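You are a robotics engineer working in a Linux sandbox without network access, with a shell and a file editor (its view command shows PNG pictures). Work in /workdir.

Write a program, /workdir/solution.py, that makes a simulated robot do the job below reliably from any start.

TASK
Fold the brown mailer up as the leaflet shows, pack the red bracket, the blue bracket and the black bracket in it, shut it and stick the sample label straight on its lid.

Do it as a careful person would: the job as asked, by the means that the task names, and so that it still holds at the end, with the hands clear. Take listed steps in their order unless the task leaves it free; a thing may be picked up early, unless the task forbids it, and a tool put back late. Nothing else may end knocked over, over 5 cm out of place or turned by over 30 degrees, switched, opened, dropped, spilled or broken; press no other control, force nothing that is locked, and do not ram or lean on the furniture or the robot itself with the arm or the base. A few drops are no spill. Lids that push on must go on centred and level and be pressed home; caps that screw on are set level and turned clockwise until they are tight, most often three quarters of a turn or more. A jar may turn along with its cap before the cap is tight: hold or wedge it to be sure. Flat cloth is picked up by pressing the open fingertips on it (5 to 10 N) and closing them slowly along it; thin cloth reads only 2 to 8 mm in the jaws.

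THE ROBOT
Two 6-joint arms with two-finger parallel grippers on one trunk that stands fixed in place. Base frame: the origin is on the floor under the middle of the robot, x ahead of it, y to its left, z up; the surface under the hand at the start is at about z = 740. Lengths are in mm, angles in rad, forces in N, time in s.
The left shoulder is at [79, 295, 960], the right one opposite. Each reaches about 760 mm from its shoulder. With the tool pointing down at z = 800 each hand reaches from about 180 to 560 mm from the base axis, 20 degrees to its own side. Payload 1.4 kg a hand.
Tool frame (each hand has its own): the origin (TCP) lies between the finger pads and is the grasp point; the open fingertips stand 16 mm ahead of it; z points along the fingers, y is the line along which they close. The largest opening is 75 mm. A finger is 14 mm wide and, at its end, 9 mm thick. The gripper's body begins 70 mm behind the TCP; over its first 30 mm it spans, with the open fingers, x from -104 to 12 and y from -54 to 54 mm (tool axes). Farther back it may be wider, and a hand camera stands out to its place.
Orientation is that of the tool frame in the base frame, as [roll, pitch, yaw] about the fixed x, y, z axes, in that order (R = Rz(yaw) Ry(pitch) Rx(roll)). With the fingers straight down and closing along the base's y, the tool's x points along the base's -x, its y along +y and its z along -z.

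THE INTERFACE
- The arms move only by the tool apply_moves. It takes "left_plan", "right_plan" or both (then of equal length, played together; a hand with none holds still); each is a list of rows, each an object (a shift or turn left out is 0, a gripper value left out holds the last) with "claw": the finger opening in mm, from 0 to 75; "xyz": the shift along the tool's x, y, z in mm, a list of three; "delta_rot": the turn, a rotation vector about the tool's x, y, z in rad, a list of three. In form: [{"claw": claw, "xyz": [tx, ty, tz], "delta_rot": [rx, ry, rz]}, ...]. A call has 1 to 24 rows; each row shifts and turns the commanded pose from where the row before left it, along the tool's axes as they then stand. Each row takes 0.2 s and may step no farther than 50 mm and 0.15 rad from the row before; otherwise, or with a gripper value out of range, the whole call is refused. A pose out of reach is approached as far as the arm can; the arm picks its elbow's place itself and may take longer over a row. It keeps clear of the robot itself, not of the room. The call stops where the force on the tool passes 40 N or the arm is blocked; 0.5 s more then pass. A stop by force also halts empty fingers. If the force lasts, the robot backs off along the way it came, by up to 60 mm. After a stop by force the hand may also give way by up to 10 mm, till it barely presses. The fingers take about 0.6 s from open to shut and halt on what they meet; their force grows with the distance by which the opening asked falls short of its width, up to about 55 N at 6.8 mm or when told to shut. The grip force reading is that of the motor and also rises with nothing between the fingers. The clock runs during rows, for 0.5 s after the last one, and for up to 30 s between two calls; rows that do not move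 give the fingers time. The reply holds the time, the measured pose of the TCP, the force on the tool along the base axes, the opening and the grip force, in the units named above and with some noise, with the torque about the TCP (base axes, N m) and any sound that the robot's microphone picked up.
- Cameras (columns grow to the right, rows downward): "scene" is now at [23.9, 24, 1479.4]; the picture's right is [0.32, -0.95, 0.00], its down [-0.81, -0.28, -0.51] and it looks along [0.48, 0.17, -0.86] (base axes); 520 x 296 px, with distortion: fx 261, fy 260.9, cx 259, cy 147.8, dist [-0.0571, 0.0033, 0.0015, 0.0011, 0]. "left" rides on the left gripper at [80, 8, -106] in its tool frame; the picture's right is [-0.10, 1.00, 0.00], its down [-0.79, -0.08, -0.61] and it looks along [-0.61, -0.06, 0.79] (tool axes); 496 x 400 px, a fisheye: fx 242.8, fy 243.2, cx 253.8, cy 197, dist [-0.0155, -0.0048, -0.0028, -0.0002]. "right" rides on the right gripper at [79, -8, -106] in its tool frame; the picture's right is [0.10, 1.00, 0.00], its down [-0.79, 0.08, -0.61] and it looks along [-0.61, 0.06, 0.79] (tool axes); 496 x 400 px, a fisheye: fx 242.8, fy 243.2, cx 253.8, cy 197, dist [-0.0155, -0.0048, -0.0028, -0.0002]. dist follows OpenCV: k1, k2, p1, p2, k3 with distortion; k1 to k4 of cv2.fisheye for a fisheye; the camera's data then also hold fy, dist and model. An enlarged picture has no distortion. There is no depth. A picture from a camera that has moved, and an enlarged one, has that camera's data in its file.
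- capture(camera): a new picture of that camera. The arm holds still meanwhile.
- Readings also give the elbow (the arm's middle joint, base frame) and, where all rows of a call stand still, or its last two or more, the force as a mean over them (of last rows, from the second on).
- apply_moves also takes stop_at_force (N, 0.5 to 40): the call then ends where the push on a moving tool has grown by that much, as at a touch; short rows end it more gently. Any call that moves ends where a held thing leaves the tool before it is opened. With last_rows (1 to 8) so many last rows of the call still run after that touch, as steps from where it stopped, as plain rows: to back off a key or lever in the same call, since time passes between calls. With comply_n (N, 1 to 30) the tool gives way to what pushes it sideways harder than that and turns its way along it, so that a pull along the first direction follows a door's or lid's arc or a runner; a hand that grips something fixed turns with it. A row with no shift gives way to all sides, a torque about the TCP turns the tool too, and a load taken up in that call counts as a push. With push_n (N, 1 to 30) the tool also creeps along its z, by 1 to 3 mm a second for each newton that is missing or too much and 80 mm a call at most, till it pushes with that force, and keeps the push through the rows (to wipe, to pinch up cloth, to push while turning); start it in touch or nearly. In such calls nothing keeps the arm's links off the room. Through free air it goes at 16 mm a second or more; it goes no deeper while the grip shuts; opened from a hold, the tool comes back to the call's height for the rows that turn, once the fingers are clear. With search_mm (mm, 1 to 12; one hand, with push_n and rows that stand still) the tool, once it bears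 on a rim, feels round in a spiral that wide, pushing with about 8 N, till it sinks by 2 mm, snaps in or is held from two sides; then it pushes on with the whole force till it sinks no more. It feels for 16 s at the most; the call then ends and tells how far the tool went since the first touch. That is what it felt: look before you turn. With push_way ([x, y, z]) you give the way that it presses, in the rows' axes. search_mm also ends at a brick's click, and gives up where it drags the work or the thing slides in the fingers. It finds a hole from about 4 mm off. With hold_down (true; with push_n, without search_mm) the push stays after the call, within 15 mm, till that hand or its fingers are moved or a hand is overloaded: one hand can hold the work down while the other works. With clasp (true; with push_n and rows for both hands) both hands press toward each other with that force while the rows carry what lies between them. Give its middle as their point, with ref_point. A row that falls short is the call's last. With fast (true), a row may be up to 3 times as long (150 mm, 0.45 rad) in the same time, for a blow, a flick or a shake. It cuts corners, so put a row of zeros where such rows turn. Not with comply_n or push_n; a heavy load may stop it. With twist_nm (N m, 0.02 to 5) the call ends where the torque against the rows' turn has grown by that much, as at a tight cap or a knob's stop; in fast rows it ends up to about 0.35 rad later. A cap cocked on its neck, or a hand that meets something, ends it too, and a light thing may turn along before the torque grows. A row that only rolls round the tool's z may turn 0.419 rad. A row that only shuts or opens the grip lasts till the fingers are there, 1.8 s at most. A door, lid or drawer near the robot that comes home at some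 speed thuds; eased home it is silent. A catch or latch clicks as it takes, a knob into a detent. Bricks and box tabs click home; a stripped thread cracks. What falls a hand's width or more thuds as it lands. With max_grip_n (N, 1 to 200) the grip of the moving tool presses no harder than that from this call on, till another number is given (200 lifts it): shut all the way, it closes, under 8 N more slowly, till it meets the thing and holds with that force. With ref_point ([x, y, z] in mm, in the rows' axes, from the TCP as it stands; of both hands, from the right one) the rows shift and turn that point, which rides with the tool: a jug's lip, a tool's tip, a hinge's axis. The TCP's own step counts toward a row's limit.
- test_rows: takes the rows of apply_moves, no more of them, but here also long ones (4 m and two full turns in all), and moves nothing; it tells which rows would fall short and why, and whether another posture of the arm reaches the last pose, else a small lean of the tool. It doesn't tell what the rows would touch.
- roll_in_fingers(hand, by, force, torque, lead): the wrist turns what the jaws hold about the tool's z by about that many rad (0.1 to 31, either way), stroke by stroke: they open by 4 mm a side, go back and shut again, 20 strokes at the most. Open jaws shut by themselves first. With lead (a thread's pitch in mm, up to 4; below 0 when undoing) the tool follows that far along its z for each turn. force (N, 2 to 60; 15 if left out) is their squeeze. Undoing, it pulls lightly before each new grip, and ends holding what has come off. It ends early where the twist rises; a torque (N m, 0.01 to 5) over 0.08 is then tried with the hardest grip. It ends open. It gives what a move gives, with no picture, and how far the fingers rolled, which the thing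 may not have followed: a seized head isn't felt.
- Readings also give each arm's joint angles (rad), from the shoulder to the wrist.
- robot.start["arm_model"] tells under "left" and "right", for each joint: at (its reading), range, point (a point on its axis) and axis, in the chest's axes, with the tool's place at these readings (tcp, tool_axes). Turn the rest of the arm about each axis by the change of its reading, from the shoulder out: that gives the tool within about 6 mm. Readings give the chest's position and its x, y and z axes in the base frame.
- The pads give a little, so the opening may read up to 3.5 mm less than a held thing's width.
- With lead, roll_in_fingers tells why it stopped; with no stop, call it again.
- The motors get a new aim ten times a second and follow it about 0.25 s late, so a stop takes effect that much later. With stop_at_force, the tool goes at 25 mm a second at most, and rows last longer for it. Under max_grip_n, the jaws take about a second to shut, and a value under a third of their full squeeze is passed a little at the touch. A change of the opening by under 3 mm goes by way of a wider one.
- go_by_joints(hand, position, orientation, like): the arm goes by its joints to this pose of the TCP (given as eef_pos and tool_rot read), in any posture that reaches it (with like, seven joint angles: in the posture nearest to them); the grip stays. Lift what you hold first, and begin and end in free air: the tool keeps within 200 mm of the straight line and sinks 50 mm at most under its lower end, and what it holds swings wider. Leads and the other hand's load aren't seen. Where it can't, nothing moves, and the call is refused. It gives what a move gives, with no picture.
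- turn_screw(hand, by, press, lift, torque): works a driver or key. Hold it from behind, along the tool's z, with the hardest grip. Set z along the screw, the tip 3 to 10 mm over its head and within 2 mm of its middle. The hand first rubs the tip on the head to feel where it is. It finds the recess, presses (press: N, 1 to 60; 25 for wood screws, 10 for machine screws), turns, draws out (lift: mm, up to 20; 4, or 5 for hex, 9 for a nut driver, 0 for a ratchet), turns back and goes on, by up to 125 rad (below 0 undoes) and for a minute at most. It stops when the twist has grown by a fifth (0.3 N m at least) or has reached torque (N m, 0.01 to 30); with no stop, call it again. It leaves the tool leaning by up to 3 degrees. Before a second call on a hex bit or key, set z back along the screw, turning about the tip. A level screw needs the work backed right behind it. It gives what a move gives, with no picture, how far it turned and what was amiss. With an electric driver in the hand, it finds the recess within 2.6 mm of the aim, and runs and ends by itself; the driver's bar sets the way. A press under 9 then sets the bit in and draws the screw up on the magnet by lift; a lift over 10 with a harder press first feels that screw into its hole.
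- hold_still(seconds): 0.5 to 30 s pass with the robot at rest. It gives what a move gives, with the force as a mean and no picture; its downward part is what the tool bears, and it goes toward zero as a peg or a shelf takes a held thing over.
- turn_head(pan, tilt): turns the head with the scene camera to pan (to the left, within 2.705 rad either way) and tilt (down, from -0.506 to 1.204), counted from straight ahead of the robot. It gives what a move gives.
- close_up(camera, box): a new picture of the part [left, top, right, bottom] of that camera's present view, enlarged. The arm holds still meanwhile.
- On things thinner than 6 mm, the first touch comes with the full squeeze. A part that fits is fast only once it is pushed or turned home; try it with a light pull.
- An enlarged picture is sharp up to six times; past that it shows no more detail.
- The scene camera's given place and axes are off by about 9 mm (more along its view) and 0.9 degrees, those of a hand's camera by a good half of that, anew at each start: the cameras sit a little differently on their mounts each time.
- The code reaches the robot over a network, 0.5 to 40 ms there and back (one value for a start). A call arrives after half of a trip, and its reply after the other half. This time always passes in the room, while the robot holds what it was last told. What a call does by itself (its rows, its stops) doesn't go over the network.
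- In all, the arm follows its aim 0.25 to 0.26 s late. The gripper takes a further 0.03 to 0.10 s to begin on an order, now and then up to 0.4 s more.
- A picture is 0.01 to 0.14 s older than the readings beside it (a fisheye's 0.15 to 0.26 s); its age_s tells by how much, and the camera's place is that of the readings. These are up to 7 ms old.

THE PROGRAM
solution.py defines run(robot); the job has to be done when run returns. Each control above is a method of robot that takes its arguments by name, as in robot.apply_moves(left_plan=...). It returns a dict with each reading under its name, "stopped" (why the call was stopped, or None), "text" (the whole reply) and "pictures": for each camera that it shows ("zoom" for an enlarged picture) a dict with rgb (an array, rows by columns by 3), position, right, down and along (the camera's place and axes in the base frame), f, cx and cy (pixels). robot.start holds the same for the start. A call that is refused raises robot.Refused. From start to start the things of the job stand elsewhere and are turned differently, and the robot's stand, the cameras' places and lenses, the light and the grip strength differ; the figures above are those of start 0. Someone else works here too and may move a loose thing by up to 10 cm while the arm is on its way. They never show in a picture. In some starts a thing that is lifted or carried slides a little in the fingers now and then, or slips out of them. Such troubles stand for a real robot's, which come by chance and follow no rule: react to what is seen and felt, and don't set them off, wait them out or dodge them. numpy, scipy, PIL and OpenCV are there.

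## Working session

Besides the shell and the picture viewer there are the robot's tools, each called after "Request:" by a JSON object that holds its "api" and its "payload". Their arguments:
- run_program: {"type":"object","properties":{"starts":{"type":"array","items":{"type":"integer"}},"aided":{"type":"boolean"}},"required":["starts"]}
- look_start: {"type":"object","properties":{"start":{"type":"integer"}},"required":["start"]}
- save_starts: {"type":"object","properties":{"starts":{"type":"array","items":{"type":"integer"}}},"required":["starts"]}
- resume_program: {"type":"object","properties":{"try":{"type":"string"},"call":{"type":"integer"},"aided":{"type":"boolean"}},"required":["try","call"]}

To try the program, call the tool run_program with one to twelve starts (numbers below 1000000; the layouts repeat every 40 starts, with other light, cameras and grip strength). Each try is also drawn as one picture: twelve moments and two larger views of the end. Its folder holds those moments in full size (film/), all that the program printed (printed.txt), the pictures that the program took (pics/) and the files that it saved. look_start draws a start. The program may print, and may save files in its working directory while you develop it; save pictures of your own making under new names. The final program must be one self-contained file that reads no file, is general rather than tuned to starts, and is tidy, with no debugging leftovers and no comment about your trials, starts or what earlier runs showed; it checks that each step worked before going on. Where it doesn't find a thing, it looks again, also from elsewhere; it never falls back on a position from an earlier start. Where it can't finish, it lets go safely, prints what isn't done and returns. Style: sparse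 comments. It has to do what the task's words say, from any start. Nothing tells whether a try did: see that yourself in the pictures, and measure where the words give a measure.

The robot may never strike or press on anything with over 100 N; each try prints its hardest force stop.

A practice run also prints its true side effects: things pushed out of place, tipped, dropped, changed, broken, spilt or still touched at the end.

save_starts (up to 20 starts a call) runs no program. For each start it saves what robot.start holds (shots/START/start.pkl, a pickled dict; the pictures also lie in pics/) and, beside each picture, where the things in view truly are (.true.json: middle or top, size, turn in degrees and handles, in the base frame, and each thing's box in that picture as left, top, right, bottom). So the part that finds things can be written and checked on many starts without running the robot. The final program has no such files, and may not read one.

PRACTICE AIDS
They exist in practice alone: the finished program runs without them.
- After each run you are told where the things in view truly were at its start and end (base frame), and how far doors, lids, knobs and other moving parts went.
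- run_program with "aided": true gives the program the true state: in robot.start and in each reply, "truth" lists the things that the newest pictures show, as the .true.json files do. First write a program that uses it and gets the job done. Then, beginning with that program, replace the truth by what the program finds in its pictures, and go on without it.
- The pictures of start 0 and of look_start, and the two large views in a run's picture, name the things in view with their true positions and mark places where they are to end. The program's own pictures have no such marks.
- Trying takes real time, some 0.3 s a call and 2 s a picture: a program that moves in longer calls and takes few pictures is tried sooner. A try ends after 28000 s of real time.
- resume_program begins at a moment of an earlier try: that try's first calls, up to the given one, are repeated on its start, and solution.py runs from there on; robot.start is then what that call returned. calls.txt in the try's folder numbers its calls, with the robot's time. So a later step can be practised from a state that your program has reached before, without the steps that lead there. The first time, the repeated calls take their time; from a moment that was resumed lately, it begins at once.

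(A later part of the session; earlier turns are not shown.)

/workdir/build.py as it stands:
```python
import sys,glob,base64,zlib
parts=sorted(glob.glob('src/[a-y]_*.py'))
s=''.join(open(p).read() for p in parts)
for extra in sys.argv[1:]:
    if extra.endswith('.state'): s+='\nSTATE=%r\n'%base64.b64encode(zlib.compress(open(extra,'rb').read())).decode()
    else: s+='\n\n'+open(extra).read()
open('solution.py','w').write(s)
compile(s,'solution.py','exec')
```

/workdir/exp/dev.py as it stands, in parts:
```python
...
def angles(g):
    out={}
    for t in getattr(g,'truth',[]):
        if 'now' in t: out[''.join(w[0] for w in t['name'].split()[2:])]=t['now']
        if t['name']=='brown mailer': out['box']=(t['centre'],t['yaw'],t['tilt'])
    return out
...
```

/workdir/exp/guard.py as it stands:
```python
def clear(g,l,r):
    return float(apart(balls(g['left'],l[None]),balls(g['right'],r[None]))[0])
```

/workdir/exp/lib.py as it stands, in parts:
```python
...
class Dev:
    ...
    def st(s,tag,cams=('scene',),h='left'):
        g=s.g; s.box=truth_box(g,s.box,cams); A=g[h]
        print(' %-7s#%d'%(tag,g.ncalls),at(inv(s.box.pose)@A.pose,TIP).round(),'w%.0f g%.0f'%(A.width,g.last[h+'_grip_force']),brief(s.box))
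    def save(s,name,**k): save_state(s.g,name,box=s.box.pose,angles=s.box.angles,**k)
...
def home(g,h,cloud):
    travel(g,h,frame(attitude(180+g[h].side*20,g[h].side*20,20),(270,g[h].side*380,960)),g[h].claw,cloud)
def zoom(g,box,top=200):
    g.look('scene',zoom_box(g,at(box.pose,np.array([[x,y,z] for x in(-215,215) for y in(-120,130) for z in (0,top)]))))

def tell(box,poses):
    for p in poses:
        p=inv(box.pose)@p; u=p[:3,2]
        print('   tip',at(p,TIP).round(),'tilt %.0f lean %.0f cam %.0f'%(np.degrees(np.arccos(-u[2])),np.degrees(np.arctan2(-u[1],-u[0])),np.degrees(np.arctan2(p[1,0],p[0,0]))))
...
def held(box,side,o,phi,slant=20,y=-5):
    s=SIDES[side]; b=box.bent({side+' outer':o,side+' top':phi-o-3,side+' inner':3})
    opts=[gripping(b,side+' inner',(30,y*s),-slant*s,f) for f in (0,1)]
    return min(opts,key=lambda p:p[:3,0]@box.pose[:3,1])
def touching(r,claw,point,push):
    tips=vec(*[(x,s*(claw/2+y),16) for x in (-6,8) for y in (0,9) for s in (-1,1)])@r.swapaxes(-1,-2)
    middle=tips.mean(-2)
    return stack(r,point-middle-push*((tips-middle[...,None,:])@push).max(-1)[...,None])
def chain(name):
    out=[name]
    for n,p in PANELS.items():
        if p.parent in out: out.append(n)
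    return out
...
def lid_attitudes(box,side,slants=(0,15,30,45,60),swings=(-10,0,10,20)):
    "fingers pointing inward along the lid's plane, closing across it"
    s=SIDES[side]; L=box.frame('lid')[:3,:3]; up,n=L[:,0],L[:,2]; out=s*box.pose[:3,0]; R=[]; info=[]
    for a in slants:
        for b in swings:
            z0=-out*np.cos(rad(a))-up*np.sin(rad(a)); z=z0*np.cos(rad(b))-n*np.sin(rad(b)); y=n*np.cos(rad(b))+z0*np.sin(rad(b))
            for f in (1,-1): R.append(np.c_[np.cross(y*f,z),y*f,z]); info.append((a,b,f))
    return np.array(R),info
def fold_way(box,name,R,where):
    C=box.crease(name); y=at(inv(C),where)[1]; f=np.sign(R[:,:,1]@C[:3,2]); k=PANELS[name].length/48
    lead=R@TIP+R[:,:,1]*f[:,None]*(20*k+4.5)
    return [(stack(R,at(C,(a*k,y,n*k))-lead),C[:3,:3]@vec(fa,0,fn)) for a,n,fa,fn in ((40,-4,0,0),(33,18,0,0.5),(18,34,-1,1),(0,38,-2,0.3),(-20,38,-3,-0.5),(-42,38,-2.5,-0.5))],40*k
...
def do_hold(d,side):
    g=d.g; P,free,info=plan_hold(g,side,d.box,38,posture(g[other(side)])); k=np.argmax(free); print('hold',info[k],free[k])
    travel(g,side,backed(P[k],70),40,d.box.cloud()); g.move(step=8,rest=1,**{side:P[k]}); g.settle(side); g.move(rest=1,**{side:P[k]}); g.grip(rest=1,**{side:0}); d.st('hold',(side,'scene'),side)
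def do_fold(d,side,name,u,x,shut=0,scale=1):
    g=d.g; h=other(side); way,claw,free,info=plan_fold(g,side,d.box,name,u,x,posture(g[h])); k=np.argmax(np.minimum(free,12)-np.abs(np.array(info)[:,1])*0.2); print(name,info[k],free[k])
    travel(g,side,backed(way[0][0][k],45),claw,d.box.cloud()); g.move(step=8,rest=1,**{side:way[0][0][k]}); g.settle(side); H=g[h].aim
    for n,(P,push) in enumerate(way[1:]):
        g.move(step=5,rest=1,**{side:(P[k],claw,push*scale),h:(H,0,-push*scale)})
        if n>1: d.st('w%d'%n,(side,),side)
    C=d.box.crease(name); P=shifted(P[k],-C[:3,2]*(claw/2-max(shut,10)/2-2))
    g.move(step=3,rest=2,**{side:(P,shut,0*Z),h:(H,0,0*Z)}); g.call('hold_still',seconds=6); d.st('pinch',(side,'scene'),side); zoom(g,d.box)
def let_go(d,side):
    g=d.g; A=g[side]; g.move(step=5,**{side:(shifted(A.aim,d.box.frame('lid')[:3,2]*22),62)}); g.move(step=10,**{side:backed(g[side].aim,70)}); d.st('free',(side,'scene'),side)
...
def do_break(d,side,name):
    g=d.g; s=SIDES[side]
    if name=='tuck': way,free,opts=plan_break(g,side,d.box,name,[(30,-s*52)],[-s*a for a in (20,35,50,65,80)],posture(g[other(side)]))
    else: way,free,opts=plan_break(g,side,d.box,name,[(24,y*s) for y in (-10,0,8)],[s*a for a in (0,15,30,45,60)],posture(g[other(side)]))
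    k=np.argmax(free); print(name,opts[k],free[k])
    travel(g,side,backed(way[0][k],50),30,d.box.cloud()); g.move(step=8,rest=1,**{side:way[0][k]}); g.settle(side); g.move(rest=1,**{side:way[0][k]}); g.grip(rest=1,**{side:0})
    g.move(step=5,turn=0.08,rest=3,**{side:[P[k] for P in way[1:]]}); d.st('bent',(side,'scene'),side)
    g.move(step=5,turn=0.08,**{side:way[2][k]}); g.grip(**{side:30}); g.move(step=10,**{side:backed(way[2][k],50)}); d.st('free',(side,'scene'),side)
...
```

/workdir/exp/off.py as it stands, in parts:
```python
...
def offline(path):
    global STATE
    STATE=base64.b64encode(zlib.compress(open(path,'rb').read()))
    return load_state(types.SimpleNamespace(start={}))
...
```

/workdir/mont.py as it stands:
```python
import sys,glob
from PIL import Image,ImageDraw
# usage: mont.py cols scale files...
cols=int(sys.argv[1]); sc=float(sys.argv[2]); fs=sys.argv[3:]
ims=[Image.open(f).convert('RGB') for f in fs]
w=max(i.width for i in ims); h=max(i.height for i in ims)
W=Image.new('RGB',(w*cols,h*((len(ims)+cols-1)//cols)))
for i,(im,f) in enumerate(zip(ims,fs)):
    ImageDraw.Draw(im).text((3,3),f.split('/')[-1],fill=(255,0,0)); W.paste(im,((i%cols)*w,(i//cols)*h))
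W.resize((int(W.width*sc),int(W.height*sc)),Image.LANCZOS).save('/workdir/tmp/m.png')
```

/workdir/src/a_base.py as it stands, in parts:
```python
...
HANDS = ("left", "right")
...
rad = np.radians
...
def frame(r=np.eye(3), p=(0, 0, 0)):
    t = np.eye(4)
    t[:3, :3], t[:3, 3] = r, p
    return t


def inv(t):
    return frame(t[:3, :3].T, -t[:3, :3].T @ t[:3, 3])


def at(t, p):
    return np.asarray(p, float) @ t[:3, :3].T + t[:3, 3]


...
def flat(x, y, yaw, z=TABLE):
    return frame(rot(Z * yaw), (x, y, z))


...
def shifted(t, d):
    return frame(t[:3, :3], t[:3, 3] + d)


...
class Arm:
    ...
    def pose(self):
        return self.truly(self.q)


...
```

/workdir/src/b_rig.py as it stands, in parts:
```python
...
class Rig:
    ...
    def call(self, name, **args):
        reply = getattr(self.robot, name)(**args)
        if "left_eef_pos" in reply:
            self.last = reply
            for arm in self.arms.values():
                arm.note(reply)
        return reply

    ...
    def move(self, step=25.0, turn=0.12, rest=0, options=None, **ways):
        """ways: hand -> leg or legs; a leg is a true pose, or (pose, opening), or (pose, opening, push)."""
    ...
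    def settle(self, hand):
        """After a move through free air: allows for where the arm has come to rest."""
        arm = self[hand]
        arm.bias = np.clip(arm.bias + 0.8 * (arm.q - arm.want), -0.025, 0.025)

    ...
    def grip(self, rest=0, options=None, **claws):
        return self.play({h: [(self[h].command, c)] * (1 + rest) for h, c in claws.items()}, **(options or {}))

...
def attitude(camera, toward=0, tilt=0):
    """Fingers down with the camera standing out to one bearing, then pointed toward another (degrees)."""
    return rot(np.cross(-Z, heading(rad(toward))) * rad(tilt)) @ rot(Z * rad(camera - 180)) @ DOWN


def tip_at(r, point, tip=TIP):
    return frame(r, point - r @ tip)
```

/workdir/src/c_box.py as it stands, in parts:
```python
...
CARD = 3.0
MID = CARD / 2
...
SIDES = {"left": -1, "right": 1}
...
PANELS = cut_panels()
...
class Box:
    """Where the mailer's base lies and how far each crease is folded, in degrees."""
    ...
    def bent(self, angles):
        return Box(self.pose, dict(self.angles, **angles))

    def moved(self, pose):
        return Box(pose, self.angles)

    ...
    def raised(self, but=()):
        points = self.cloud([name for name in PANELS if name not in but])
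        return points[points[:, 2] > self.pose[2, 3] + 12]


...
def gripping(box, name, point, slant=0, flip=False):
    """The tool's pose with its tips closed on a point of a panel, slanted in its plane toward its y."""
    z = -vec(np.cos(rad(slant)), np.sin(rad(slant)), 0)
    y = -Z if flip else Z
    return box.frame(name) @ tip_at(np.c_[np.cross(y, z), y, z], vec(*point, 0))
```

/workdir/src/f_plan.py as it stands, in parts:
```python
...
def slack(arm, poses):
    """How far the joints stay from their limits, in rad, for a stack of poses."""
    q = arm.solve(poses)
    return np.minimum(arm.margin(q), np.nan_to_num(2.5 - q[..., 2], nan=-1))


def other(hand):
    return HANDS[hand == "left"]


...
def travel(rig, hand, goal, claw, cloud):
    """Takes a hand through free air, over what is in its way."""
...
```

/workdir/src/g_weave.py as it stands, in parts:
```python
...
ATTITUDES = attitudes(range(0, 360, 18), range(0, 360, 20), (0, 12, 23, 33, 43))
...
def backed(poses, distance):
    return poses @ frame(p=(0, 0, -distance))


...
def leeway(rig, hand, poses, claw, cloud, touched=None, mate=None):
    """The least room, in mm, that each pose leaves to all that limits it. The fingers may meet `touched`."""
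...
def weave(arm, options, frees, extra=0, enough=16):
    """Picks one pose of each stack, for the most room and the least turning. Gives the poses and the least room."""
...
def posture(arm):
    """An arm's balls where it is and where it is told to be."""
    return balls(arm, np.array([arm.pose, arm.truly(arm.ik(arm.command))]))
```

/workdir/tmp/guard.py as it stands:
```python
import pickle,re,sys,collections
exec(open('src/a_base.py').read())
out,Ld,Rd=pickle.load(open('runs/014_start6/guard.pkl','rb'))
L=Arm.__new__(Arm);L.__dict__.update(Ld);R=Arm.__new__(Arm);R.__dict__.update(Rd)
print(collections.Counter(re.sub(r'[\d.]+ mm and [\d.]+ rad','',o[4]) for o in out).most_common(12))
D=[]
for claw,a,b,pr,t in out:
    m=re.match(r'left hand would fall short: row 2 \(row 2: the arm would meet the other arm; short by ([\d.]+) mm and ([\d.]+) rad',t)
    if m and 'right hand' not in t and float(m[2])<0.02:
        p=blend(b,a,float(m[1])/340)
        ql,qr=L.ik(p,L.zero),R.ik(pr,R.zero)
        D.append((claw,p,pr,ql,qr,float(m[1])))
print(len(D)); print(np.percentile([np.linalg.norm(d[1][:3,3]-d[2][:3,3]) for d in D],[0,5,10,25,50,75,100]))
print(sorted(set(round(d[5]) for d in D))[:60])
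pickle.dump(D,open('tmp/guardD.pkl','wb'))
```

Request:
{"api": "resume_program", "payload": {"try": "089_start6", "call": 490, "aided": true}}

```text
start 6: the program crashed; ended at 722 s after 11 calls; force stops 0; side effects: sample blue is still touched; picture: runs/097_start6/film.png
truly, at the start (base frame, mm): brown mailer middle [451.0, 53.0, 741.0], turned -86.0 degrees; red bracket middle [473.0, -246.0, 758.0], turned -1.0 degrees; brown mailer inside top [455.0, 53.0, 743.0], turned -86.0 degrees; blue bracket middle [364.0, -201.0, 758.0], turned 106.0 degrees; black bracket middle [401.0, -269.0, 758.0], turned -48.0 degrees; sample label middle [614.0, -165.0, 815.0], turned -74.0 degrees; brown mailer front wall middle [367.0, 46.0, 741.0], turned to 0.0 degrees (shut 90.0, open 0.0); brown mailer right front ear middle [376.0, -68.0, 741.0], turned to -0.0 degrees (shut 90.0, open 0.0); brown mailer right inner wall middle [466.0, -134.0, 741.0], turned to 0.0 degrees (shut 90.0, open 0.0); brown mailer left front ear middle [359.0, 161.0, 741.0], turned to -0.0 degrees (shut 90.0, open 0.0); pallet bracket middle [420.0, -373.0, 762.0], turned -93.0 degrees; brown mailer right wall top middle [463.0, -102.0, 741.0], turned to 0.0 degrees (shut 90.0, open 0.0); brown mailer right outer wall middle [461.0, -70.0, 741.0], turned to -0.0 degrees (shut 90.0, open 0.0); pallet bracket middle [420.0, -427.0, 762.0], turned -90.0 degrees; brown mailer left outer wall middle [442.0, 175.0, 741.0], turned to -0.0 degrees (shut 90.0, open 0.0); pallet bracket middle [520.0, -373.0, 762.0], turned -88.0 degrees
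truly, at the end (base frame, mm): brown mailer middle [391.0, 42.0, 741.0], turned -90.0 degrees; red bracket middle [473.0, -246.0, 758.0], turned -1.0 degrees; brown mailer inside top [395.0, 42.0, 743.0], turned -90.0 degrees; blue bracket middle [367.0, -200.0, 866.0], turned 106.0 degrees; black bracket middle [401.0, -269.0, 758.0], turned -48.0 degrees; sample label middle [614.0, -165.0, 815.0], turned -74.0 degrees; brown mailer right lid wing middle [461.0, -62.0, 855.0], turned to -6.1 degrees (shut 90.0, open 0.0); brown mailer right wall top middle [390.0, -48.0, 800.0], turned to 78.5 degrees (shut 90.0, open 0.0); brown mailer right outer wall middle [390.0, -51.0, 771.0], turned to 89.6 degrees (shut 90.0, open 0.0); brown mailer right front ear middle [355.0, -48.0, 772.0], turned to 89.5 degrees (shut 90.0, open 0.0); brown mailer right inner wall middle [390.0, -44.0, 772.0], turned to 100.7 degrees (shut 90.0, open 0.0); brown mailer right back ear middle [425.0, -48.0, 772.0], turned to 89.5 degrees (shut 90.0, open 0.0); pallet bracket middle [420.0, -373.0, 762.0], turned -93.0 degrees; pallet bracket middle [520.0, -373.0, 762.0], turned -88.0 degrees; brown mailer lid middle [459.0, 42.0, 854.0], turned to 0.0 degrees (shut 90.0, open 0.0); pallet bracket middle [420.0, -427.0, 762.0], turned -90.0 degrees
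truly, parts that move: brown mailer front wall turns from 90 (shut) to 0 (open) degrees: 0 at the start, 0 to 144.1 on the way, 84 at the end; brown mailer right front ear turns from 90 (shut) to 0 (open) degrees: -0 at the start, -16.9 to 128.1 on the way, 89.5 at the end; brown mailer right inner wall turns from 90 (shut) to 0 (open) degrees: 0 at the start, -6 to 112.5 on the way, 100.7 at the end; brown mailer left front ear turns from 90 (shut) to 0 (open) degrees: -0 at the start, -16.9 to 129.8 on the way, 89.4 at the end; brown mailer right wall top turns from 90 (shut) to 0 (open) degrees: 0 at the start, -0.1 to 91.7 on the way, 78.5 at the end; brown mailer right outer wall turns from 90 (shut) to 0 (open) degrees: -0 at the start, -0.4 to 91.9 on the way, 89.6 at the end; brown mailer left outer wall turns from 90 (shut) to 0 (open) degrees: -0 at the start, -0 to 90.4 on the way, 89.5 at the end; brown mailer right back ear turns from 90 (shut) to 0 (open) degrees: 0 at the start, -28.6 to 148.8 on the way, 89.5 at the end
 start  #494 [-337. -116.  205.] w51 g0 (393 43 -90 t0) 
{'red': {'name': 'red bracket', 'centre': [473.0, -246.0, 758.0], 'size': [24.0, 66.0, 36.0], 'yaw': -1.0, 'tilt': 0, 'foot_top_z': [740.0, 776.0]}, 'blue': {'name': 'blue bracket', 'centre': [364.0, -201.0, 758.0], 'size': [24.0, 66.0, 36.0], 'yaw': 106.0, 'tilt': 0, 'foot_top_z': [740.0, 776.0]}, 'black': {'name': 'black bracket', 'centre': [401.0, -269.0, 758.0], 'size': [24.0, 66.0, 36.0], 'yaw': -48.0, 'tilt': 0, 'foot_top_z': [740.0, 776.0]}}
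blue w 6.8 53.9
[ 0.9 -0.4 -2.7]
[-99.] [-0.09]
Traceback (most recent call last):
  File "solution.py", line 1322, in run
    travel(g,'right',shifted(G,Z*85),0,box.cloud()); g.move(step=10,rest=1,right=G); g.grip(rest=1,right=min(A.width+12,75)); g.move(step=15,right=shifted(G,Z*85)); d.st(n,('right',),'right'); print(thing(g,n+' bracket'))
    ~~~~~~^^^^^^^^^^^^^^^^^^^^^^^^^^^^^^^^^^^^^^^^^
  File "solution.py", line 888, in travel
    rig.move(step=45, turn=0.14, rest=1, **{hand: [(p, claw) for p in best[1]]})
    ~~~~~~~~^^^^^^^^^^^^^^^^^^^^^^^^^^^^^^^^^^^^^^^^^^^^^^^^^^^^^^^^^^^^^^^^^^^^
  File "solution.py", line 334, in move
    paths[hand] += [(self[hand].order(blend(a, b, s), fa + s * (fb - fa)), ca + s * (cb - ca))
                     ~~~~~~~~~~~~~~~~^^^^^^^^^^^^^^^^^^^^^^^^^^^^^^^^^^^^
  File "solution.py", line 204, in order
    raise Failed("a pose is out of the %s arm's reach" % self.hand)
<run_path>.Failed: a pose is out of the right arm's reach
```

```bash
cd /workdir; ls runs/097_start6/pics; python3 mont.py 2 1 runs/097_start6/pics/*zoom.png runs/097_start6/pics/*right.png
```

```text
541_scene.json
541_scene.png
545_scene.json
545_scene.png
547_right.json
547_right.png
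548_zoom.json
548_zoom.png
552_right.json
552_right.png
```

View /workdir/tmp/m.png

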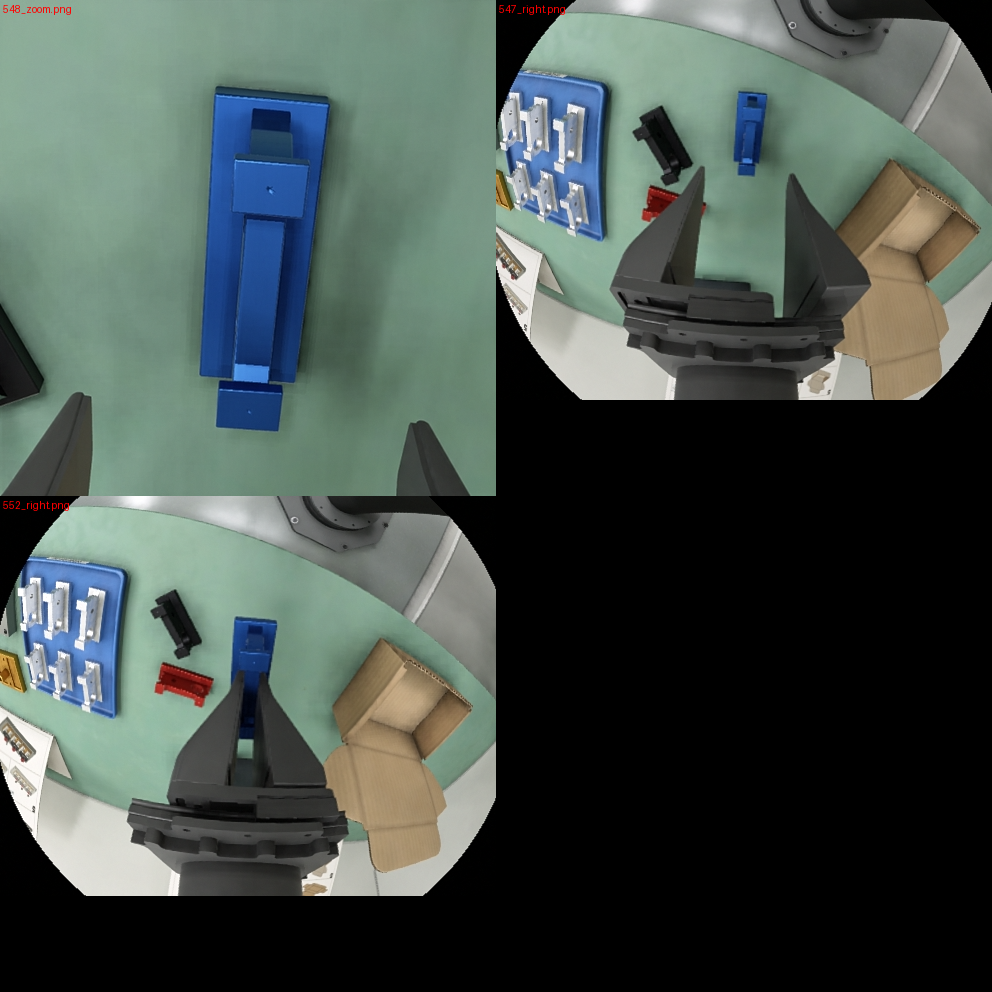

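```bash
cd /workdir
cat >> exp/lib.py <<'E'
def thing(g,name): return [t for t in g.truth if t['name']==name][0]
def do_pack(d,n,x,y,yaw,slot):
    g=d.g; A=g['right']; box=d.box; K=flat(x,y,rad(yaw))
    opts=[(f,t,k) for f in (90,270) for t in (-30,-15,0,12,22,32) for k in (0,180)]
    H=np.array([tip_at(attitude(f,f+180,t),Z*13) for f,t,k in opts]); P=K@H; Q=np.array([box.pose@flat(slot,0,rad(k),CARD+1) for f,t,k in opts])@H
    cloud=box.raised(); free=np.min([leeway(g,'right',T,c,cloud) for T,c in ((P,40),(backed(P,50),40),(Q,24),(frame(p=Z*70)@Q,8))],0); k=np.argmax(free); print(n,opts[k],free[k]); P,Q=P[k],Q[k]
    travel(g,'right',backed(P,50),40,box.cloud()); g.move(step=10,rest=1,right=P); g.grip(rest=1,right=0); g.move(step=15,right=shifted(P,Z*90))
    travel(g,'right',shifted(Q,Z*75),0,box.cloud()); g.move(step=10,rest=1,right=Q); g.grip(rest=1,right=24); g.move(step=15,right=backed(Q,80)); d.st(n,('right',),'right'); print(thing(g,n+' bracket'))
def do_push(d,h,x,states=None):
    g=d.g; box=d.box; opts=[];frees=[];pushes=[]; m=other(h)
    way=[(box.angles['lid'],box.angles['tuck']-14,0),(box.angles['lid'],box.angles['tuck'],0),(45,62,1),(58,80,2),(66,94,3),(74,98,3),(82,94,2)]
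    for a,t,f in way:
        b=box.bent({'lid':a,'tuck':t}); F=b.frame('tuck'); p=at(F,(np.interp(a,(60,82),(32,16)),x,-MID)); P=touching(ATTITUDES,0,p,F[:3,2]); own=b.cloud(chain('lid')); near=np.linalg.norm(own-p,axis=1)<35
        opts.append(P); pushes.append(F[:3,2]*f); frees.append(leeway(g,h,P,0,np.r_[b.raised(chain('lid')),own[~near]+F[:3,2]*4],own[near],posture(g[m])))
    poses,r=weave(g[h],opts,frees,(1+ATTITUDES[:,2,2])*4); print('push',r); tell(box,poses)
    travel(g,h,shifted(poses[0],Z*25),0,box.cloud()); g.move(step=8,rest=1,**{h:poses[0]}); g.settle(h)
    for p,u in zip(poses[1:],pushes[1:]):
        g.move(step=5,turn=0.07,rest=1,**{h:(p,0,u)}); d.st('push',(h,'scene'),h)
    zoom(g,d.box,120)
E
cat > exp/e53.py <<'E'
def run(robot):
    d=Dev(robot); g=d.g; A=g['right']
    g.grip(right=30); g.move(right=backed(A.aim,70)); home(g,'right',d.box.cloud()); d.st('start'); box=d.box
    T={'red':(475,-245,-1),'blue':(366,-200,106),'black':(403,-268,-48)}
    for n,slot in (('blue',-42),('black',0),('red',42)): do_pack(d,n,*T[n],slot)
    home(g,'right',box.cloud()); d.st('packed'); zoom(g,d.box); d.save('packed')
    do_hold(d,'right'); d.save('held')
    do_break(d,'left','tuck'); d.save('tuck')
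    do_break(d,'left','left wing'); do_fold(d,'left','left wing',58,82); d.save('wing')
E
python3 build.py exp/dev.py runs/089_start6/held.state exp/guard.py exp/lib.py exp/e53.py
```

```text
(no output)
```

Request:
{"api": "resume_program", "payload": {"try": "089_start6", "call": 490, "aided": true}}

```text
start 6: the program ran to its end; ended at 855 s after 83 calls; force stops 0; side effects: sample box lid is still touched; sample box flap is still touched; sample box right dust is still touched; sample box left dust is still touched; picture: runs/098_start6/film.png
truly, at the start (base frame, mm): brown mailer middle [451.0, 53.0, 741.0], turned -86.0 degrees; red bracket middle [473.0, -246.0, 758.0], turned -1.0 degrees; brown mailer inside top [455.0, 53.0, 743.0], turned -86.0 degrees; blue bracket middle [364.0, -201.0, 758.0], turned 106.0 degrees; black bracket middle [401.0, -269.0, 758.0], turned -48.0 degrees; sample label middle [614.0, -165.0, 815.0], turned -74.0 degrees; brown mailer front wall middle [367.0, 46.0, 741.0], turned to 0.0 degrees (shut 90.0, open 0.0); brown mailer right front ear middle [376.0, -68.0, 741.0], turned to -0.0 degrees (shut 90.0, open 0.0); brown mailer right inner wall middle [466.0, -134.0, 741.0], turned to 0.0 degrees (shut 90.0, open 0.0); brown mailer left front ear middle [359.0, 161.0, 741.0], turned to -0.0 degrees (shut 90.0, open 0.0); pallet bracket middle [420.0, -373.0, 762.0], turned -93.0 degrees; brown mailer right wall top middle [463.0, -102.0, 741.0], turned to 0.0 degrees (shut 90.0, open 0.0); brown mailer right outer wall middle [461.0, -70.0, 741.0], turned to -0.0 degrees (shut 90.0, open 0.0); pallet bracket middle [420.0, -427.0, 762.0], turned -90.0 degrees; brown mailer left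 outer wall middle [442.0, 175.0, 741.0], turned to -0.0 degrees (shut 90.0, open 0.0); pallet bracket middle [520.0, -373.0, 762.0], turned -88.0 degrees
truly, at the end (base frame, mm): brown mailer middle [391.0, 35.0, 742.0], turned -85.0 degrees; red bracket middle [394.0, -8.0, 761.0], turned -87.0 degrees; brown mailer inside top [395.0, 35.0, 743.0], turned -85.0 degrees; blue bracket middle [386.0, 77.0, 761.0], turned 95.0 degrees; black bracket middle [393.0, 34.0, 761.0], turned -84.0 degrees; sample label middle [614.0, -165.0, 815.0], turned -74.0 degrees; brown mailer left lid wing middle [449.0, 101.0, 855.0], turned to 172.0 degrees (shut 90.0, open 0.0); brown mailer right lid wing middle [464.0, -63.0, 855.0], turned to 6.7 degrees (shut 90.0, open 0.0); brown mailer lid middle [458.0, 40.0, 854.0], turned to 2.2 degrees (shut 90.0, open 0.0); brown mailer right back ear middle [434.0, -52.0, 772.0], turned to 89.5 degrees (shut 90.0, open 0.0); brown mailer right wall top middle [399.0, -55.0, 800.0], turned to 78.5 degrees (shut 90.0, open 0.0); brown mailer tuck flap middle [459.0, 40.0, 934.0], turned to 8.2 degrees (shut 90.0, open 0.0); brown mailer right inner wall middle [399.0, -51.0, 772.0], turned to 100.7 degrees (shut 90.0, open 0.0); brown mailer right outer wall middle [399.0, -58.0, 771.0], turned to 89.6 degrees (shut 90.0, open 0.0); brown mailer left wall top middle [384.0, 125.0, 800.0], turned to 80.1 degrees (shut 90.0, open 0.0); brown mailer left back ear middle [418.0, 128.0, 772.0], turned to 89.4 degrees (shut 90.0, open 0.0)
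truly, parts that move: brown mailer front wall turns from 90 (shut) to 0 (open) degrees: 0 at the start, 0 to 84 on the way, 84 at the end; brown mailer right front ear turns from 90 (shut) to 0 (open) degrees: -0 at the start, -0 to 89.5 on the way, 89.5 at the end; brown mailer right inner wall turns from 90 (shut) to 0 (open) degrees: 0 at the start, 0 to 100.7 on the way, 100.7 at the end; brown mailer left front ear turns from 90 (shut) to 0 (open) degrees: -0 at the start, -0 to 89.4 on the way, 89.4 at the end; brown mailer right wall top turns from 90 (shut) to 0 (open) degrees: 0 at the start, 0 to 78.5 on the way, 78.5 at the end; brown mailer right outer wall turns from 90 (shut) to 0 (open) degrees: -0 at the start, -0 to 89.6 on the way, 89.6 at the end; brown mailer left outer wall turns from 90 (shut) to 0 (open) degrees: -0 at the start, -0 to 89.5 on the way, 89.5 at the end; brown mailer right lid wing turns from 90 (shut) to 0 (open) degrees: -0.5 at the start, -6.1 to 6.7 on the way, 6.7 at the end
 start  #494 [-337. -116.  205.] w51 g0 (393 43 -90 t0) 
blue (90, 22, 180) 5.473388671875
 blue   #503 [-43. -29.  95.] w24 g0 (393 43 -91 t0) 
{'name': 'blue bracket', 'centre': [390.0, 84.0, 761.0], 'size': [24.0, 66.0, 36.0], 'yaw': 90.0, 'tilt': 0, 'foot_top_z': [743.0, 779.0]}
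black (270, 32, 0) 13.422218324011205
 black  #513 [ -1. -40.  88.] w24 g0 (393 43 -91 t0) 
{'name': 'black bracket', 'centre': [391.0, 41.0, 761.0], 'size': [24.0, 66.0, 36.0], 'yaw': -90.0, 'tilt': 0, 'foot_top_z': [743.0, 779.0]}
red (270, 32, 0) 8.915956497192383
 red    #524 [ 42. -40.  86.] w24 g0 (393 43 -91 t0) rw=-6
{'name': 'red bracket', 'centre': [389.0, -1.0, 761.0], 'size': [24.0, 66.0, 36.0], 'yaw': -92.0, 'tilt': 0, 'foot_top_z': [743.0, 779.0]}
 packed #526 [-336. -121.  206.] w51 g0 (393 43 -91 t0) rw=-6
STATE packed call 527
hold (15, 0, 1) 14.878071784973145
 hold   #533 [71. 65. 97.] w2 g54 (394 43 -90 t0) 
STATE held call 533
tuck ((30, 52), 50, 0) 9.148571057071809
 bent   #540 [-54.  49. 184.] w2 g54 (394 42 -90 t0) tuck=64
 free   #545 [-91.  35. 218.] w30 g0 (395 43 -91 t0) tuck=31
STATE tuck call 545
left wing ((24, -8), -30, 1) 14.388669789297627
 bent   #553 [-92.  48. 138.] w2 g54 (395 43 -91 t0) tuck=31 lw=65
 free   #558 [-134.   28.  164.] w30 g0 (396 43 -91 t0) tuck=31 lw=31
left wing (30, 8, -1) -1.166115403175354
 w2     #564 [-84.  60. 123.] w40 g0 (395 43 -90 t0) tuck=31 lw=96
 w3     #566 [-64.  62. 123.] w40 g0 (395 43 -90 t0) tuck=31 lw=133
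 w4     #568 [-41.  57. 124.] w40 g1 (396 44 -91 t0) tuck=31 lw=142
 pinch  #572 [-43.  66. 123.] w7 g40 (393 36 -85 t0) lid=2 tuck=8 lw=172 rw=7
STATE wing call 573
```

```bash
cd /workdir; cat > exp/e54.py <<'E'
def run(robot):
    d=Dev(robot); g=d.g; box=d.box
    g.grip(right=30); g.move(right=backed(g['right'].aim,70)); d.st('off',('right','scene'),'right')
    do_break(d,'right','right wing'); do_fold(d,'right','right wing',58,82); let_go(d,'left'); home(g,'left',d.box.cloud()); d.save('wings')
    A=g['right']; b=d.box; G=inv(b.frame('lid'))@A.aim; way=[b.bent({'lid':a}).frame('lid')@G for a in (15,30,45,60)]; print(slack(A,np.array(way)))
    way=[p for p in way if slack(A,p[None])[0]>0.03]
    g.move(step=5,turn=0.07,rest=2,right=[(p,0,-Z*3) for p in way]); d.st('bent',('right','scene'),'right'); g.call('hold_still',seconds=4)
    g.move(step=5,turn=0.07,right=(way[1],0,0*Z)); d.box=d.box.bent({'lid':30}); let_go(d,'right'); home(g,'right',d.box.cloud()); d.st('alone'); zoom(g,d.box); d.save('flaps')
    do_push(d,'left',0); d.save('pushed')
E
python3 build.py exp/dev.py runs/098_start6/wing.state exp/guard.py exp/lib.py exp/e54.py
```

```text
(no output)
```

Request:
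{"api": "resume_program", "payload": {"try": "098_start6", "call": 573, "aided": true}}

```text
start 6: the program ran to its end; ended at 947 s after 70 calls; force stops 0; side effects: sample box flap is still touched; picture: runs/099_start6/film.png
truly, at the start (base frame, mm): brown mailer middle [451.0, 53.0, 741.0], turned -86.0 degrees; red bracket middle [473.0, -246.0, 758.0], turned -1.0 degrees; brown mailer inside top [455.0, 53.0, 743.0], turned -86.0 degrees; blue bracket middle [364.0, -201.0, 758.0], turned 106.0 degrees; black bracket middle [401.0, -269.0, 758.0], turned -48.0 degrees; sample label middle [614.0, -165.0, 815.0], turned -74.0 degrees; brown mailer front wall middle [367.0, 46.0, 741.0], turned to 0.0 degrees (shut 90.0, open 0.0); brown mailer right front ear middle [376.0, -68.0, 741.0], turned to -0.0 degrees (shut 90.0, open 0.0); brown mailer right inner wall middle [466.0, -134.0, 741.0], turned to 0.0 degrees (shut 90.0, open 0.0); brown mailer left front ear middle [359.0, 161.0, 741.0], turned to -0.0 degrees (shut 90.0, open 0.0); pallet bracket middle [420.0, -373.0, 762.0], turned -93.0 degrees; brown mailer right wall top middle [463.0, -102.0, 741.0], turned to 0.0 degrees (shut 90.0, open 0.0); brown mailer right outer wall middle [461.0, -70.0, 741.0], turned to -0.0 degrees (shut 90.0, open 0.0); pallet bracket middle [420.0, -427.0, 762.0], turned -90.0 degrees; brown mailer left outer wall middle [442.0, 175.0, 741.0], turned to -0.0 degrees (shut 90.0, open 0.0); pallet bracket middle [520.0, -373.0, 762.0], turned -88.0 degrees
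truly, at the end (base frame, mm): red bracket middle [422.0, -1.0, 761.0], turned -94.0 degrees; brown mailer inside top [433.0, 43.0, 743.0], turned -94.0 degrees; black bracket middle [427.0, 42.0, 761.0], turned -92.0 degrees; sample label middle [614.0, -165.0, 815.0], turned -74.0 degrees; brown mailer tuck flap middle [359.0, 48.0, 806.0], turned to 27.1 degrees (shut 90.0, open 0.0); brown mailer front wall middle [370.0, 48.0, 770.0], turned to 83.9 degrees (shut 90.0, open 0.0); brown mailer lid middle [437.0, 43.0, 807.0], turned to 87.9 degrees (shut 90.0, open 0.0); brown mailer left front ear middle [401.0, 136.0, 772.0], turned to 89.4 degrees (shut 90.0, open 0.0); brown mailer right front ear middle [389.0, -44.0, 772.0], turned to 89.5 degrees (shut 90.0, open 0.0); brown mailer left lid wing middle [439.0, 120.0, 786.0], turned to 103.3 degrees (shut 90.0, open 0.0); brown mailer right lid wing middle [428.0, -34.0, 786.0], turned to 103.3 degrees (shut 90.0, open 0.0); brown mailer left wall top middle [435.0, 134.0, 800.0], turned to 80.1 degrees (shut 90.0, open 0.0); brown mailer right wall top middle [423.0, -46.0, 800.0], turned to 78.5 degrees (shut 90.0, open 0.0); brown mailer left inner wall middle [435.0, 130.0, 772.0], turned to 99.1 degrees (shut 90.0, open 0.0); brown mailer right inner wall middle [423.0, -43.0, 772.0], turned to 100.6 degrees (shut 90.0, open 0.0); brown mailer left outer wall middle [436.0, 137.0, 771.0], turned to 89.5 degrees (shut 90.0, open 0.0)
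truly, parts that move: brown mailer front wall turns from 90 (shut) to 0 (open) degrees: 0 at the start, 0 to 84 on the way, 83.9 at the end; brown mailer right front ear turns from 90 (shut) to 0 (open) degrees: -0 at the start, -0 to 89.5 on the way, 89.5 at the end; brown mailer right inner wall turns from 90 (shut) to 0 (open) degrees: 0 at the start, 0 to 100.7 on the way, 100.6 at the end; brown mailer left front ear turns from 90 (shut) to 0 (open) degrees: -0 at the start, -0 to 89.4 on the way, 89.4 at the end; brown mailer right wall top turns from 90 (shut) to 0 (open) degrees: 0 at the start, 0 to 78.5 on the way, 78.5 at the end; brown mailer right outer wall turns from 90 (shut) to 0 (open) degrees: -0 at the start, -0 to 89.6 on the way, 89.6 at the end; brown mailer left outer wall turns from 90 (shut) to 0 (open) degrees: -0 at the start, -0 to 89.5 on the way, 89.5 at the end; brown mailer right lid wing turns from 90 (shut) to 0 (open) degrees: -0.5 at the start, -6.1 to 172 on the way, 103.3 at the end
 off    #577 [137.  51. 118.] w30 g0 (396 34 -84 t0) lid=2 tuck=9 lw=172
right wing ((24, -10), 30, 0) 19.750795364379883
 bent   #585 [ 93.  41. 116.] w2 g54 (398 34 -83 t0) lid=2 tuck=9 lw=172 rw=65
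 free   #590 [131.  22. 144.] w30 g0 (399 33 -84 t0) lid=2 tuck=9 lw=172 rw=32
right wing (30, 8, 1) -1.166115403175354
 w2     #596 [ 84.  51. 122.] w40 g0 (401 32 -83 t0) lid=2 tuck=9 lw=172 rw=97
 w3     #598 [ 63.  51. 123.] w40 g0 (401 32 -83 t0) lid=2 tuck=9 lw=172 rw=125
 w4     #600 [ 43.  54. 123.] w40 g1 (402 33 -83 t0) lid=2 tuck=9 lw=172 rw=142
 pinch  #604 [ 45.  57. 123.] w7 g46 (406 38 -88 t0) lid=8 tuck=5 lw=172 rw=172
 free   #609 [-104.   33.  156.] w62 g0 (405 43 -91 t0) lid=5 tuck=8 lw=103 rw=172
STATE wings call 610
[ 0.57  0.3   0.08 -0.07]
 bent   #613 [ 46.  20. 105.] w7 g43 (409 46 -93 t0) lid=44 tuck=9 lw=103 rw=172
 free   #619 [110.   4. 138.] w62 g0 (410 48 -94 t0) lid=24 tuck=16 lw=103 rw=103
 alone  #621 [-327. -157.  209.] w62 g0 (410 48 -94 t0) lid=24 tuck=16 lw=103 rw=103
STATE flaps call 622
push 13.005504608154297
   tip [ -0.  29. 198.] tilt 12 lean -166 cam 165
   tip [ -0.  20. 196.] tilt 12 lean -166 cam 165
   tip [ -0. -39. 144.] tilt 12 lean 134 cam 166
   tip [ -0. -55. 113.] tilt 12 lean 94 cam 148
   tip [ -0. -56.  95.] tilt 12 lean 74 cam 148
   tip [ -0. -57.  82.] tilt 12 lean 74 cam 148
   tip [ -0. -60.  72.] tilt 12 lean 74 cam 148
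 push   #627 [ -1.  19. 196.] w0 g42 (410 48 -94 t0) lid=24 tuck=16 lw=103 rw=103
 push   #630 [ -1. -38. 144.] w0 g41 (410 48 -94 t0) lid=52 tuck=30 lw=103 rw=103
 push   #633 [ -3. -55. 115.] w0 g42 (411 48 -94 t0) lid=67 tuck=30 lw=103 rw=103
 push   #636 [ -3. -62.  97.] w0 g41 (428 45 -94 t0) lid=76 tuck=29 lw=103 rw=103
 push   #639 [ -3. -65.  85.] w0 g42 (431 45 -94 t0) lid=82 tuck=28 lw=103 rw=103
 push   #642 [ -3. -69.  73.] w0 g42 (431 45 -94 t0) lid=88 tuck=27 lw=103 rw=103
STATE pushed call 643
```

```bash
cd /workdir
cat > tmp/tk.py <<'E'
exec(open('/workdir/exp/off.py').read()); exec(open('/workdir/exp/lib.py').read())
g,e=offline('runs/099_start6/flaps.state'); box=Box(e['box'],e['angles'])
for side in HANDS:
  s=SIDES[side]
  opts=[((a,-s*68),-s*sl,f) for a in (22,28,34) for sl in (90,100,110,120,130) for f in (0,1)]
  for xy,yaw in (((400,0),-90),((400,0),-90+s*25),((400,0),-90-s*25),((400,-s*80),-90),((400,s*80),-90),((460,0),-90),((340,0),-90),((400,-s*100),-90-s*30),((400,-s*100),-90-s*60)):
    F=[]
    for l,t in ((0,0),(24,31),(45,60),(62,90),(72,95),(76,93)):
        b=box.bent({'lid':l,'tuck':t}).moved(flat(*xy,rad(yaw))); P=np.array([gripping(b,'tuck',*o) for o in opts])
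        F.append(leeway(g,side,P,3,b.cloud([n for n in PANELS if n!='tuck' and 'wing' not in n])))
    F=np.array(F); k=np.argmax(F[1:].min(0)); k2=np.argmax(F[3:].min(0)); print(side,xy,yaw,opts[k],F[:,k].round(),opts[k2],F[:,k2].round())
E
python3 tmp/tk.py
```

```text
left (400, 0) -90 ((22, 68), 90, 0) [-99. -99. -99. -99. -99. -99.] ((22, 68), 120, 1) [-99. -99. -99.   5.   4.   0.]
left (400, 0) -115 ((22, 68), 90, 0) [-99. -99. -99. -99. -99. -99.] ((22, 68), 90, 0) [-99. -99. -99. -99. -99. -99.]
left (400, 0) -65 ((22, 68), 90, 0) [-99. -99. -99. -99. -99. -99.] ((22, 68), 130, 0) [-99. -99.  -5.  -6.  -6.  -6.]
left (400, 80) -90 ((22, 68), 90, 0) [-99. -99. -99. -99. -99. -99.] ((22, 68), 120, 1) [-99. -99. -99.   5.   4.   0.]
left (400, -80) -90 ((22, 68), 90, 0) [-99. -99.   1. -99. -99. -99.] ((34, 68), 110, 0) [-99. -99. -99.  -4.  -5.  -5.]
left (460, 0) -90 ((22, 68), 90, 0) [-99. -99.   1.  -2. -99. -99.] ((22, 68), 120, 1) [-99. -99. -99.   5.   4.   0.]
left (340, 0) -90 ((22, 68), 90, 0) [-99. -99. -99. -99. -99. -99.] ((22, 68), 120, 1) [-99. -99. -99.   5.   4.   0.]
left (400, 100) -60 ((22, 68), 90, 0) [-99. -99. -99. -99. -99. -99.] ((22, 68), 90, 0) [-99. -99. -99. -99. -99. -99.]
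left (400, 100) -30 ((22, 68), 90, 0) [-99. -99. -99. -99. -99. -99.] ((22, 68), 90, 0) [-99. -99. -99. -99. -99. -99.]
right (400, 0) -90 ((22, -68), -90, 0) [ 15. -99. -99. -99. -99. -99.] ((22, -68), -120, 0) [-99. -99. -99.   5.   4.   0.]
right (400, 0) -65 ((22, -68), -90, 0) [-99. -99. -99. -99. -99. -99.] ((22, -68), -90, 0) [-99. -99. -99. -99. -99. -99.]
right (400, 0) -115 ((22, -68), -90, 0) [-99. -99. -99. -99. -99. -99.] ((22, -68), -130, 1) [-99. -99.  -5.  -6.  -6.  -6.]
right (400, -80) -90 ((22, -68), -90, 0) [-99. -99. -99. -99. -99. -99.] ((22, -68), -120, 0) [-99. -99. -99.   5.   4.   0.]
right (400, 80) -90 ((22, -68), -90, 0) [ 15.  11. -99. -99. -99. -99.] ((34, -68), -110, 1) [-99. -99.  -3.  -4.  -5.  -5.]
right (460, 0) -90 ((22, -68), -90, 0) [ 15.  15. -99. -99. -99. -99.] ((22, -68), -120, 0) [-99. -99. -99.   5.   4.   0.]
right (340, 0) -90 ((22, -68), -90, 0) [ 15. -99. -99. -99. -99. -99.] ((28, -68), -130, 0) [-99. -99. -99.   5.   4.   0.]
right (400, -100) -120 ((22, -68), -90, 0) [-99. -99. -99. -99. -99. -99.] ((22, -68), -90, 0) [-99. -99. -99. -99. -99. -99.]
right (400, -100) -150 ((22, -68), -90, 0) [-99. -99. -99. -99. -99. -99.] ((22, -68), -90, 0) [-99. -99. -99. -99. -99. -99.]
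```

```bash
cd /workdir; cat > tmp/tk.py <<'E'
exec(open('/workdir/exp/off.py').read()); exec(open('/workdir/exp/lib.py').read())
g,e=offline('runs/098_start6/held.state'); box=Box(e['box'],e['angles'])
side='left'; s=-1
opts=[((a,-s*x),-s*sl,f) for a,x in ((30,52),(24,62),(34,30)) for sl in (0,20,35,50,65,80,90) for f in (0,1)]
for xy,yaw in (((400,40),-90),((400,0),-90),((400,-60),-90),((400,100),-90),((460,0),-90),((350,0),-90),((400,0),-105),((400,0),-75),((400,0),-60),((400,0),-120)):
    F=[]
    for t in (0,30,65,80,95):
        b=box.bent({'tuck':t}).moved(flat(*xy,rad(yaw))); P=np.array([gripping(b,'tuck',*o) for o in opts])
        F.append(leeway(g,side,P,3,b.cloud([n for n in PANELS if n!='tuck'])))
    F=np.array(F); k=np.argmax(F.min(0)); k2=np.argmax(F[1:].min(0)); print(side,xy,yaw,opts[k],F[:,k].round(),opts[k2],F[:,k2].round())
    for sd in HANDS:
        b=box.bent({'tuck':55,sd+' wing':31}).moved(flat(*xy,rad(yaw))); R,info=lid_attitudes(b,sd,slants=(0,8,15,22,30),swings=(-8,0,8)); L=b.frame('lid')
        way,claw=fold_way(b,sd+' wing',R,at(L,(55,-SIDES[sd]*82,0))); rest=b.cloud([n for n in PANELS if n not in (sd+' wing','lid')])
        free=np.min([leeway(g,sd,P,claw,rest) for P,_ in way]+[leeway(g,sd,backed(way[0][0],45),claw,b.cloud())],0); o=np.argsort(-free)[:3]; print('      ',sd,[(info[k],round(free[k])) for k in o])
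E
python3 tmp/tk.py
```

```text
left (400, 40) -90 ((24, 62), 65, 0) [10. 10.  2.  1.  0.] ((34, 30), 0, 1) [-99.  34.  34.  28.  15.]
       left [((30, 0, 1), 22), ((30, 8, 1), 16), ((22, 0, 1), 11)]
       right [((30, -8, -1), 12), ((8, 0, 1), 7), ((0, 8, 1), 4)]
left (400, 0) -90 ((24, 62), 90, 1) [ 9. 11. 13. 13.  4.] ((34, 30), 0, 1) [-99.  34.  34.  34.  31.]
       left [((30, 0, 1), 22), ((22, 0, 1), 8), ((8, 8, -1), 2)]
       right [((30, 0, -1), 4), ((0, 8, 1), 4), ((8, 8, 1), 2)]
left (400, -60) -90 ((24, 62), 90, 1) [17. 17. 17. 17. 11.] ((34, 30), 0, 1) [-99.  29.  34.  34.  31.]
       left [((30, -8, 1), 17), ((8, 0, -1), 7), ((0, 8, -1), 4)]
       right [((30, 0, -1), 19), ((30, 8, -1), 14), ((15, 8, 1), 0)]
left (400, 100) -90 ((24, 62), 65, 0) [10. 10.  2.  1.  0.] ((24, 62), 65, 0) [10. 10.  2.  1.  0.]
       left [((30, 8, 1), 22), ((22, 8, 1), 22), ((22, 8, -1), -1)]
       right [((8, 0, 1), 7), ((8, -8, 1), 4), ((0, 8, 1), 4)]
left (460, 0) -90 ((30, 52), 80, 1) [21. 21. 21. 21. 19.] ((34, 30), 0, 1) [-99.  34.  34.  34.  31.]
       left [((8, 8, -1), 2), ((15, 8, -1), 0), ((22, 8, -1), -1)]
       right [((30, 0, -1), 12), ((0, 8, 1), 4), ((8, 8, 1), 2)]
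left (350, 0) -90 ((30, 52), 0, 0) [-99. -99. -99. -99. -99.] ((34, 30), 0, 1) [-99.  34.  32.  21.  18.]
       left [((30, -8, 1), 22), ((30, 0, 1), 14), ((22, -8, 1), 9)]
       right [((30, -8, -1), 22), ((22, -8, -1), 16), ((8, 8, 1), 2)]
left (400, 0) -105 ((34, 30), 80, 1) [ 3. 15. 15. 16. 16.] ((34, 30), 80, 1) [ 3. 15. 15. 16. 16.]
       left [((0, -8, 1), -99), ((0, -8, -1), -99), ((0, 0, 1), -99)]
       right [((8, 0, 1), 7), ((8, -8, 1), 4), ((15, 0, 1), 1)]
left (400, 0) -75 ((30, 52), 20, 1) [19. 23. 23. 15.  7.] ((34, 30), 0, 1) [-99.  34.  34.  34.  31.]
       left [((8, 0, -1), 7), ((8, -8, -1), 4), ((15, 0, -1), 1)]
       right [((30, 8, -1), 11), ((30, 8, 1), -2), ((0, -8, 1), -99)]
left (400, 0) -60 ((34, 30), 20, 1) [25. 25. 25. 25. 25.] ((34, 30), 20, 1) [25. 25. 25. 25. 25.]
       left [((30, 0, -1), -7), ((22, -8, -1), -8), ((30, -8, -1), -12)]
       right [((0, -8, 1), -99), ((0, -8, -1), -99), ((0, 0, 1), -99)]
left (400, 0) -120 ((30, 52), 0, 0) [-99.  30.  30.   6. -99.] ((30, 52), 35, 0) [-99.  25.  25.  25.  24.]
       left [((0, -8, 1), -99), ((0, -8, -1), -99), ((0, 0, 1), -99)]
       right [((30, -8, 1), -12), ((0, -8, 1), -99), ((0, 0, 1), -99)]
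```

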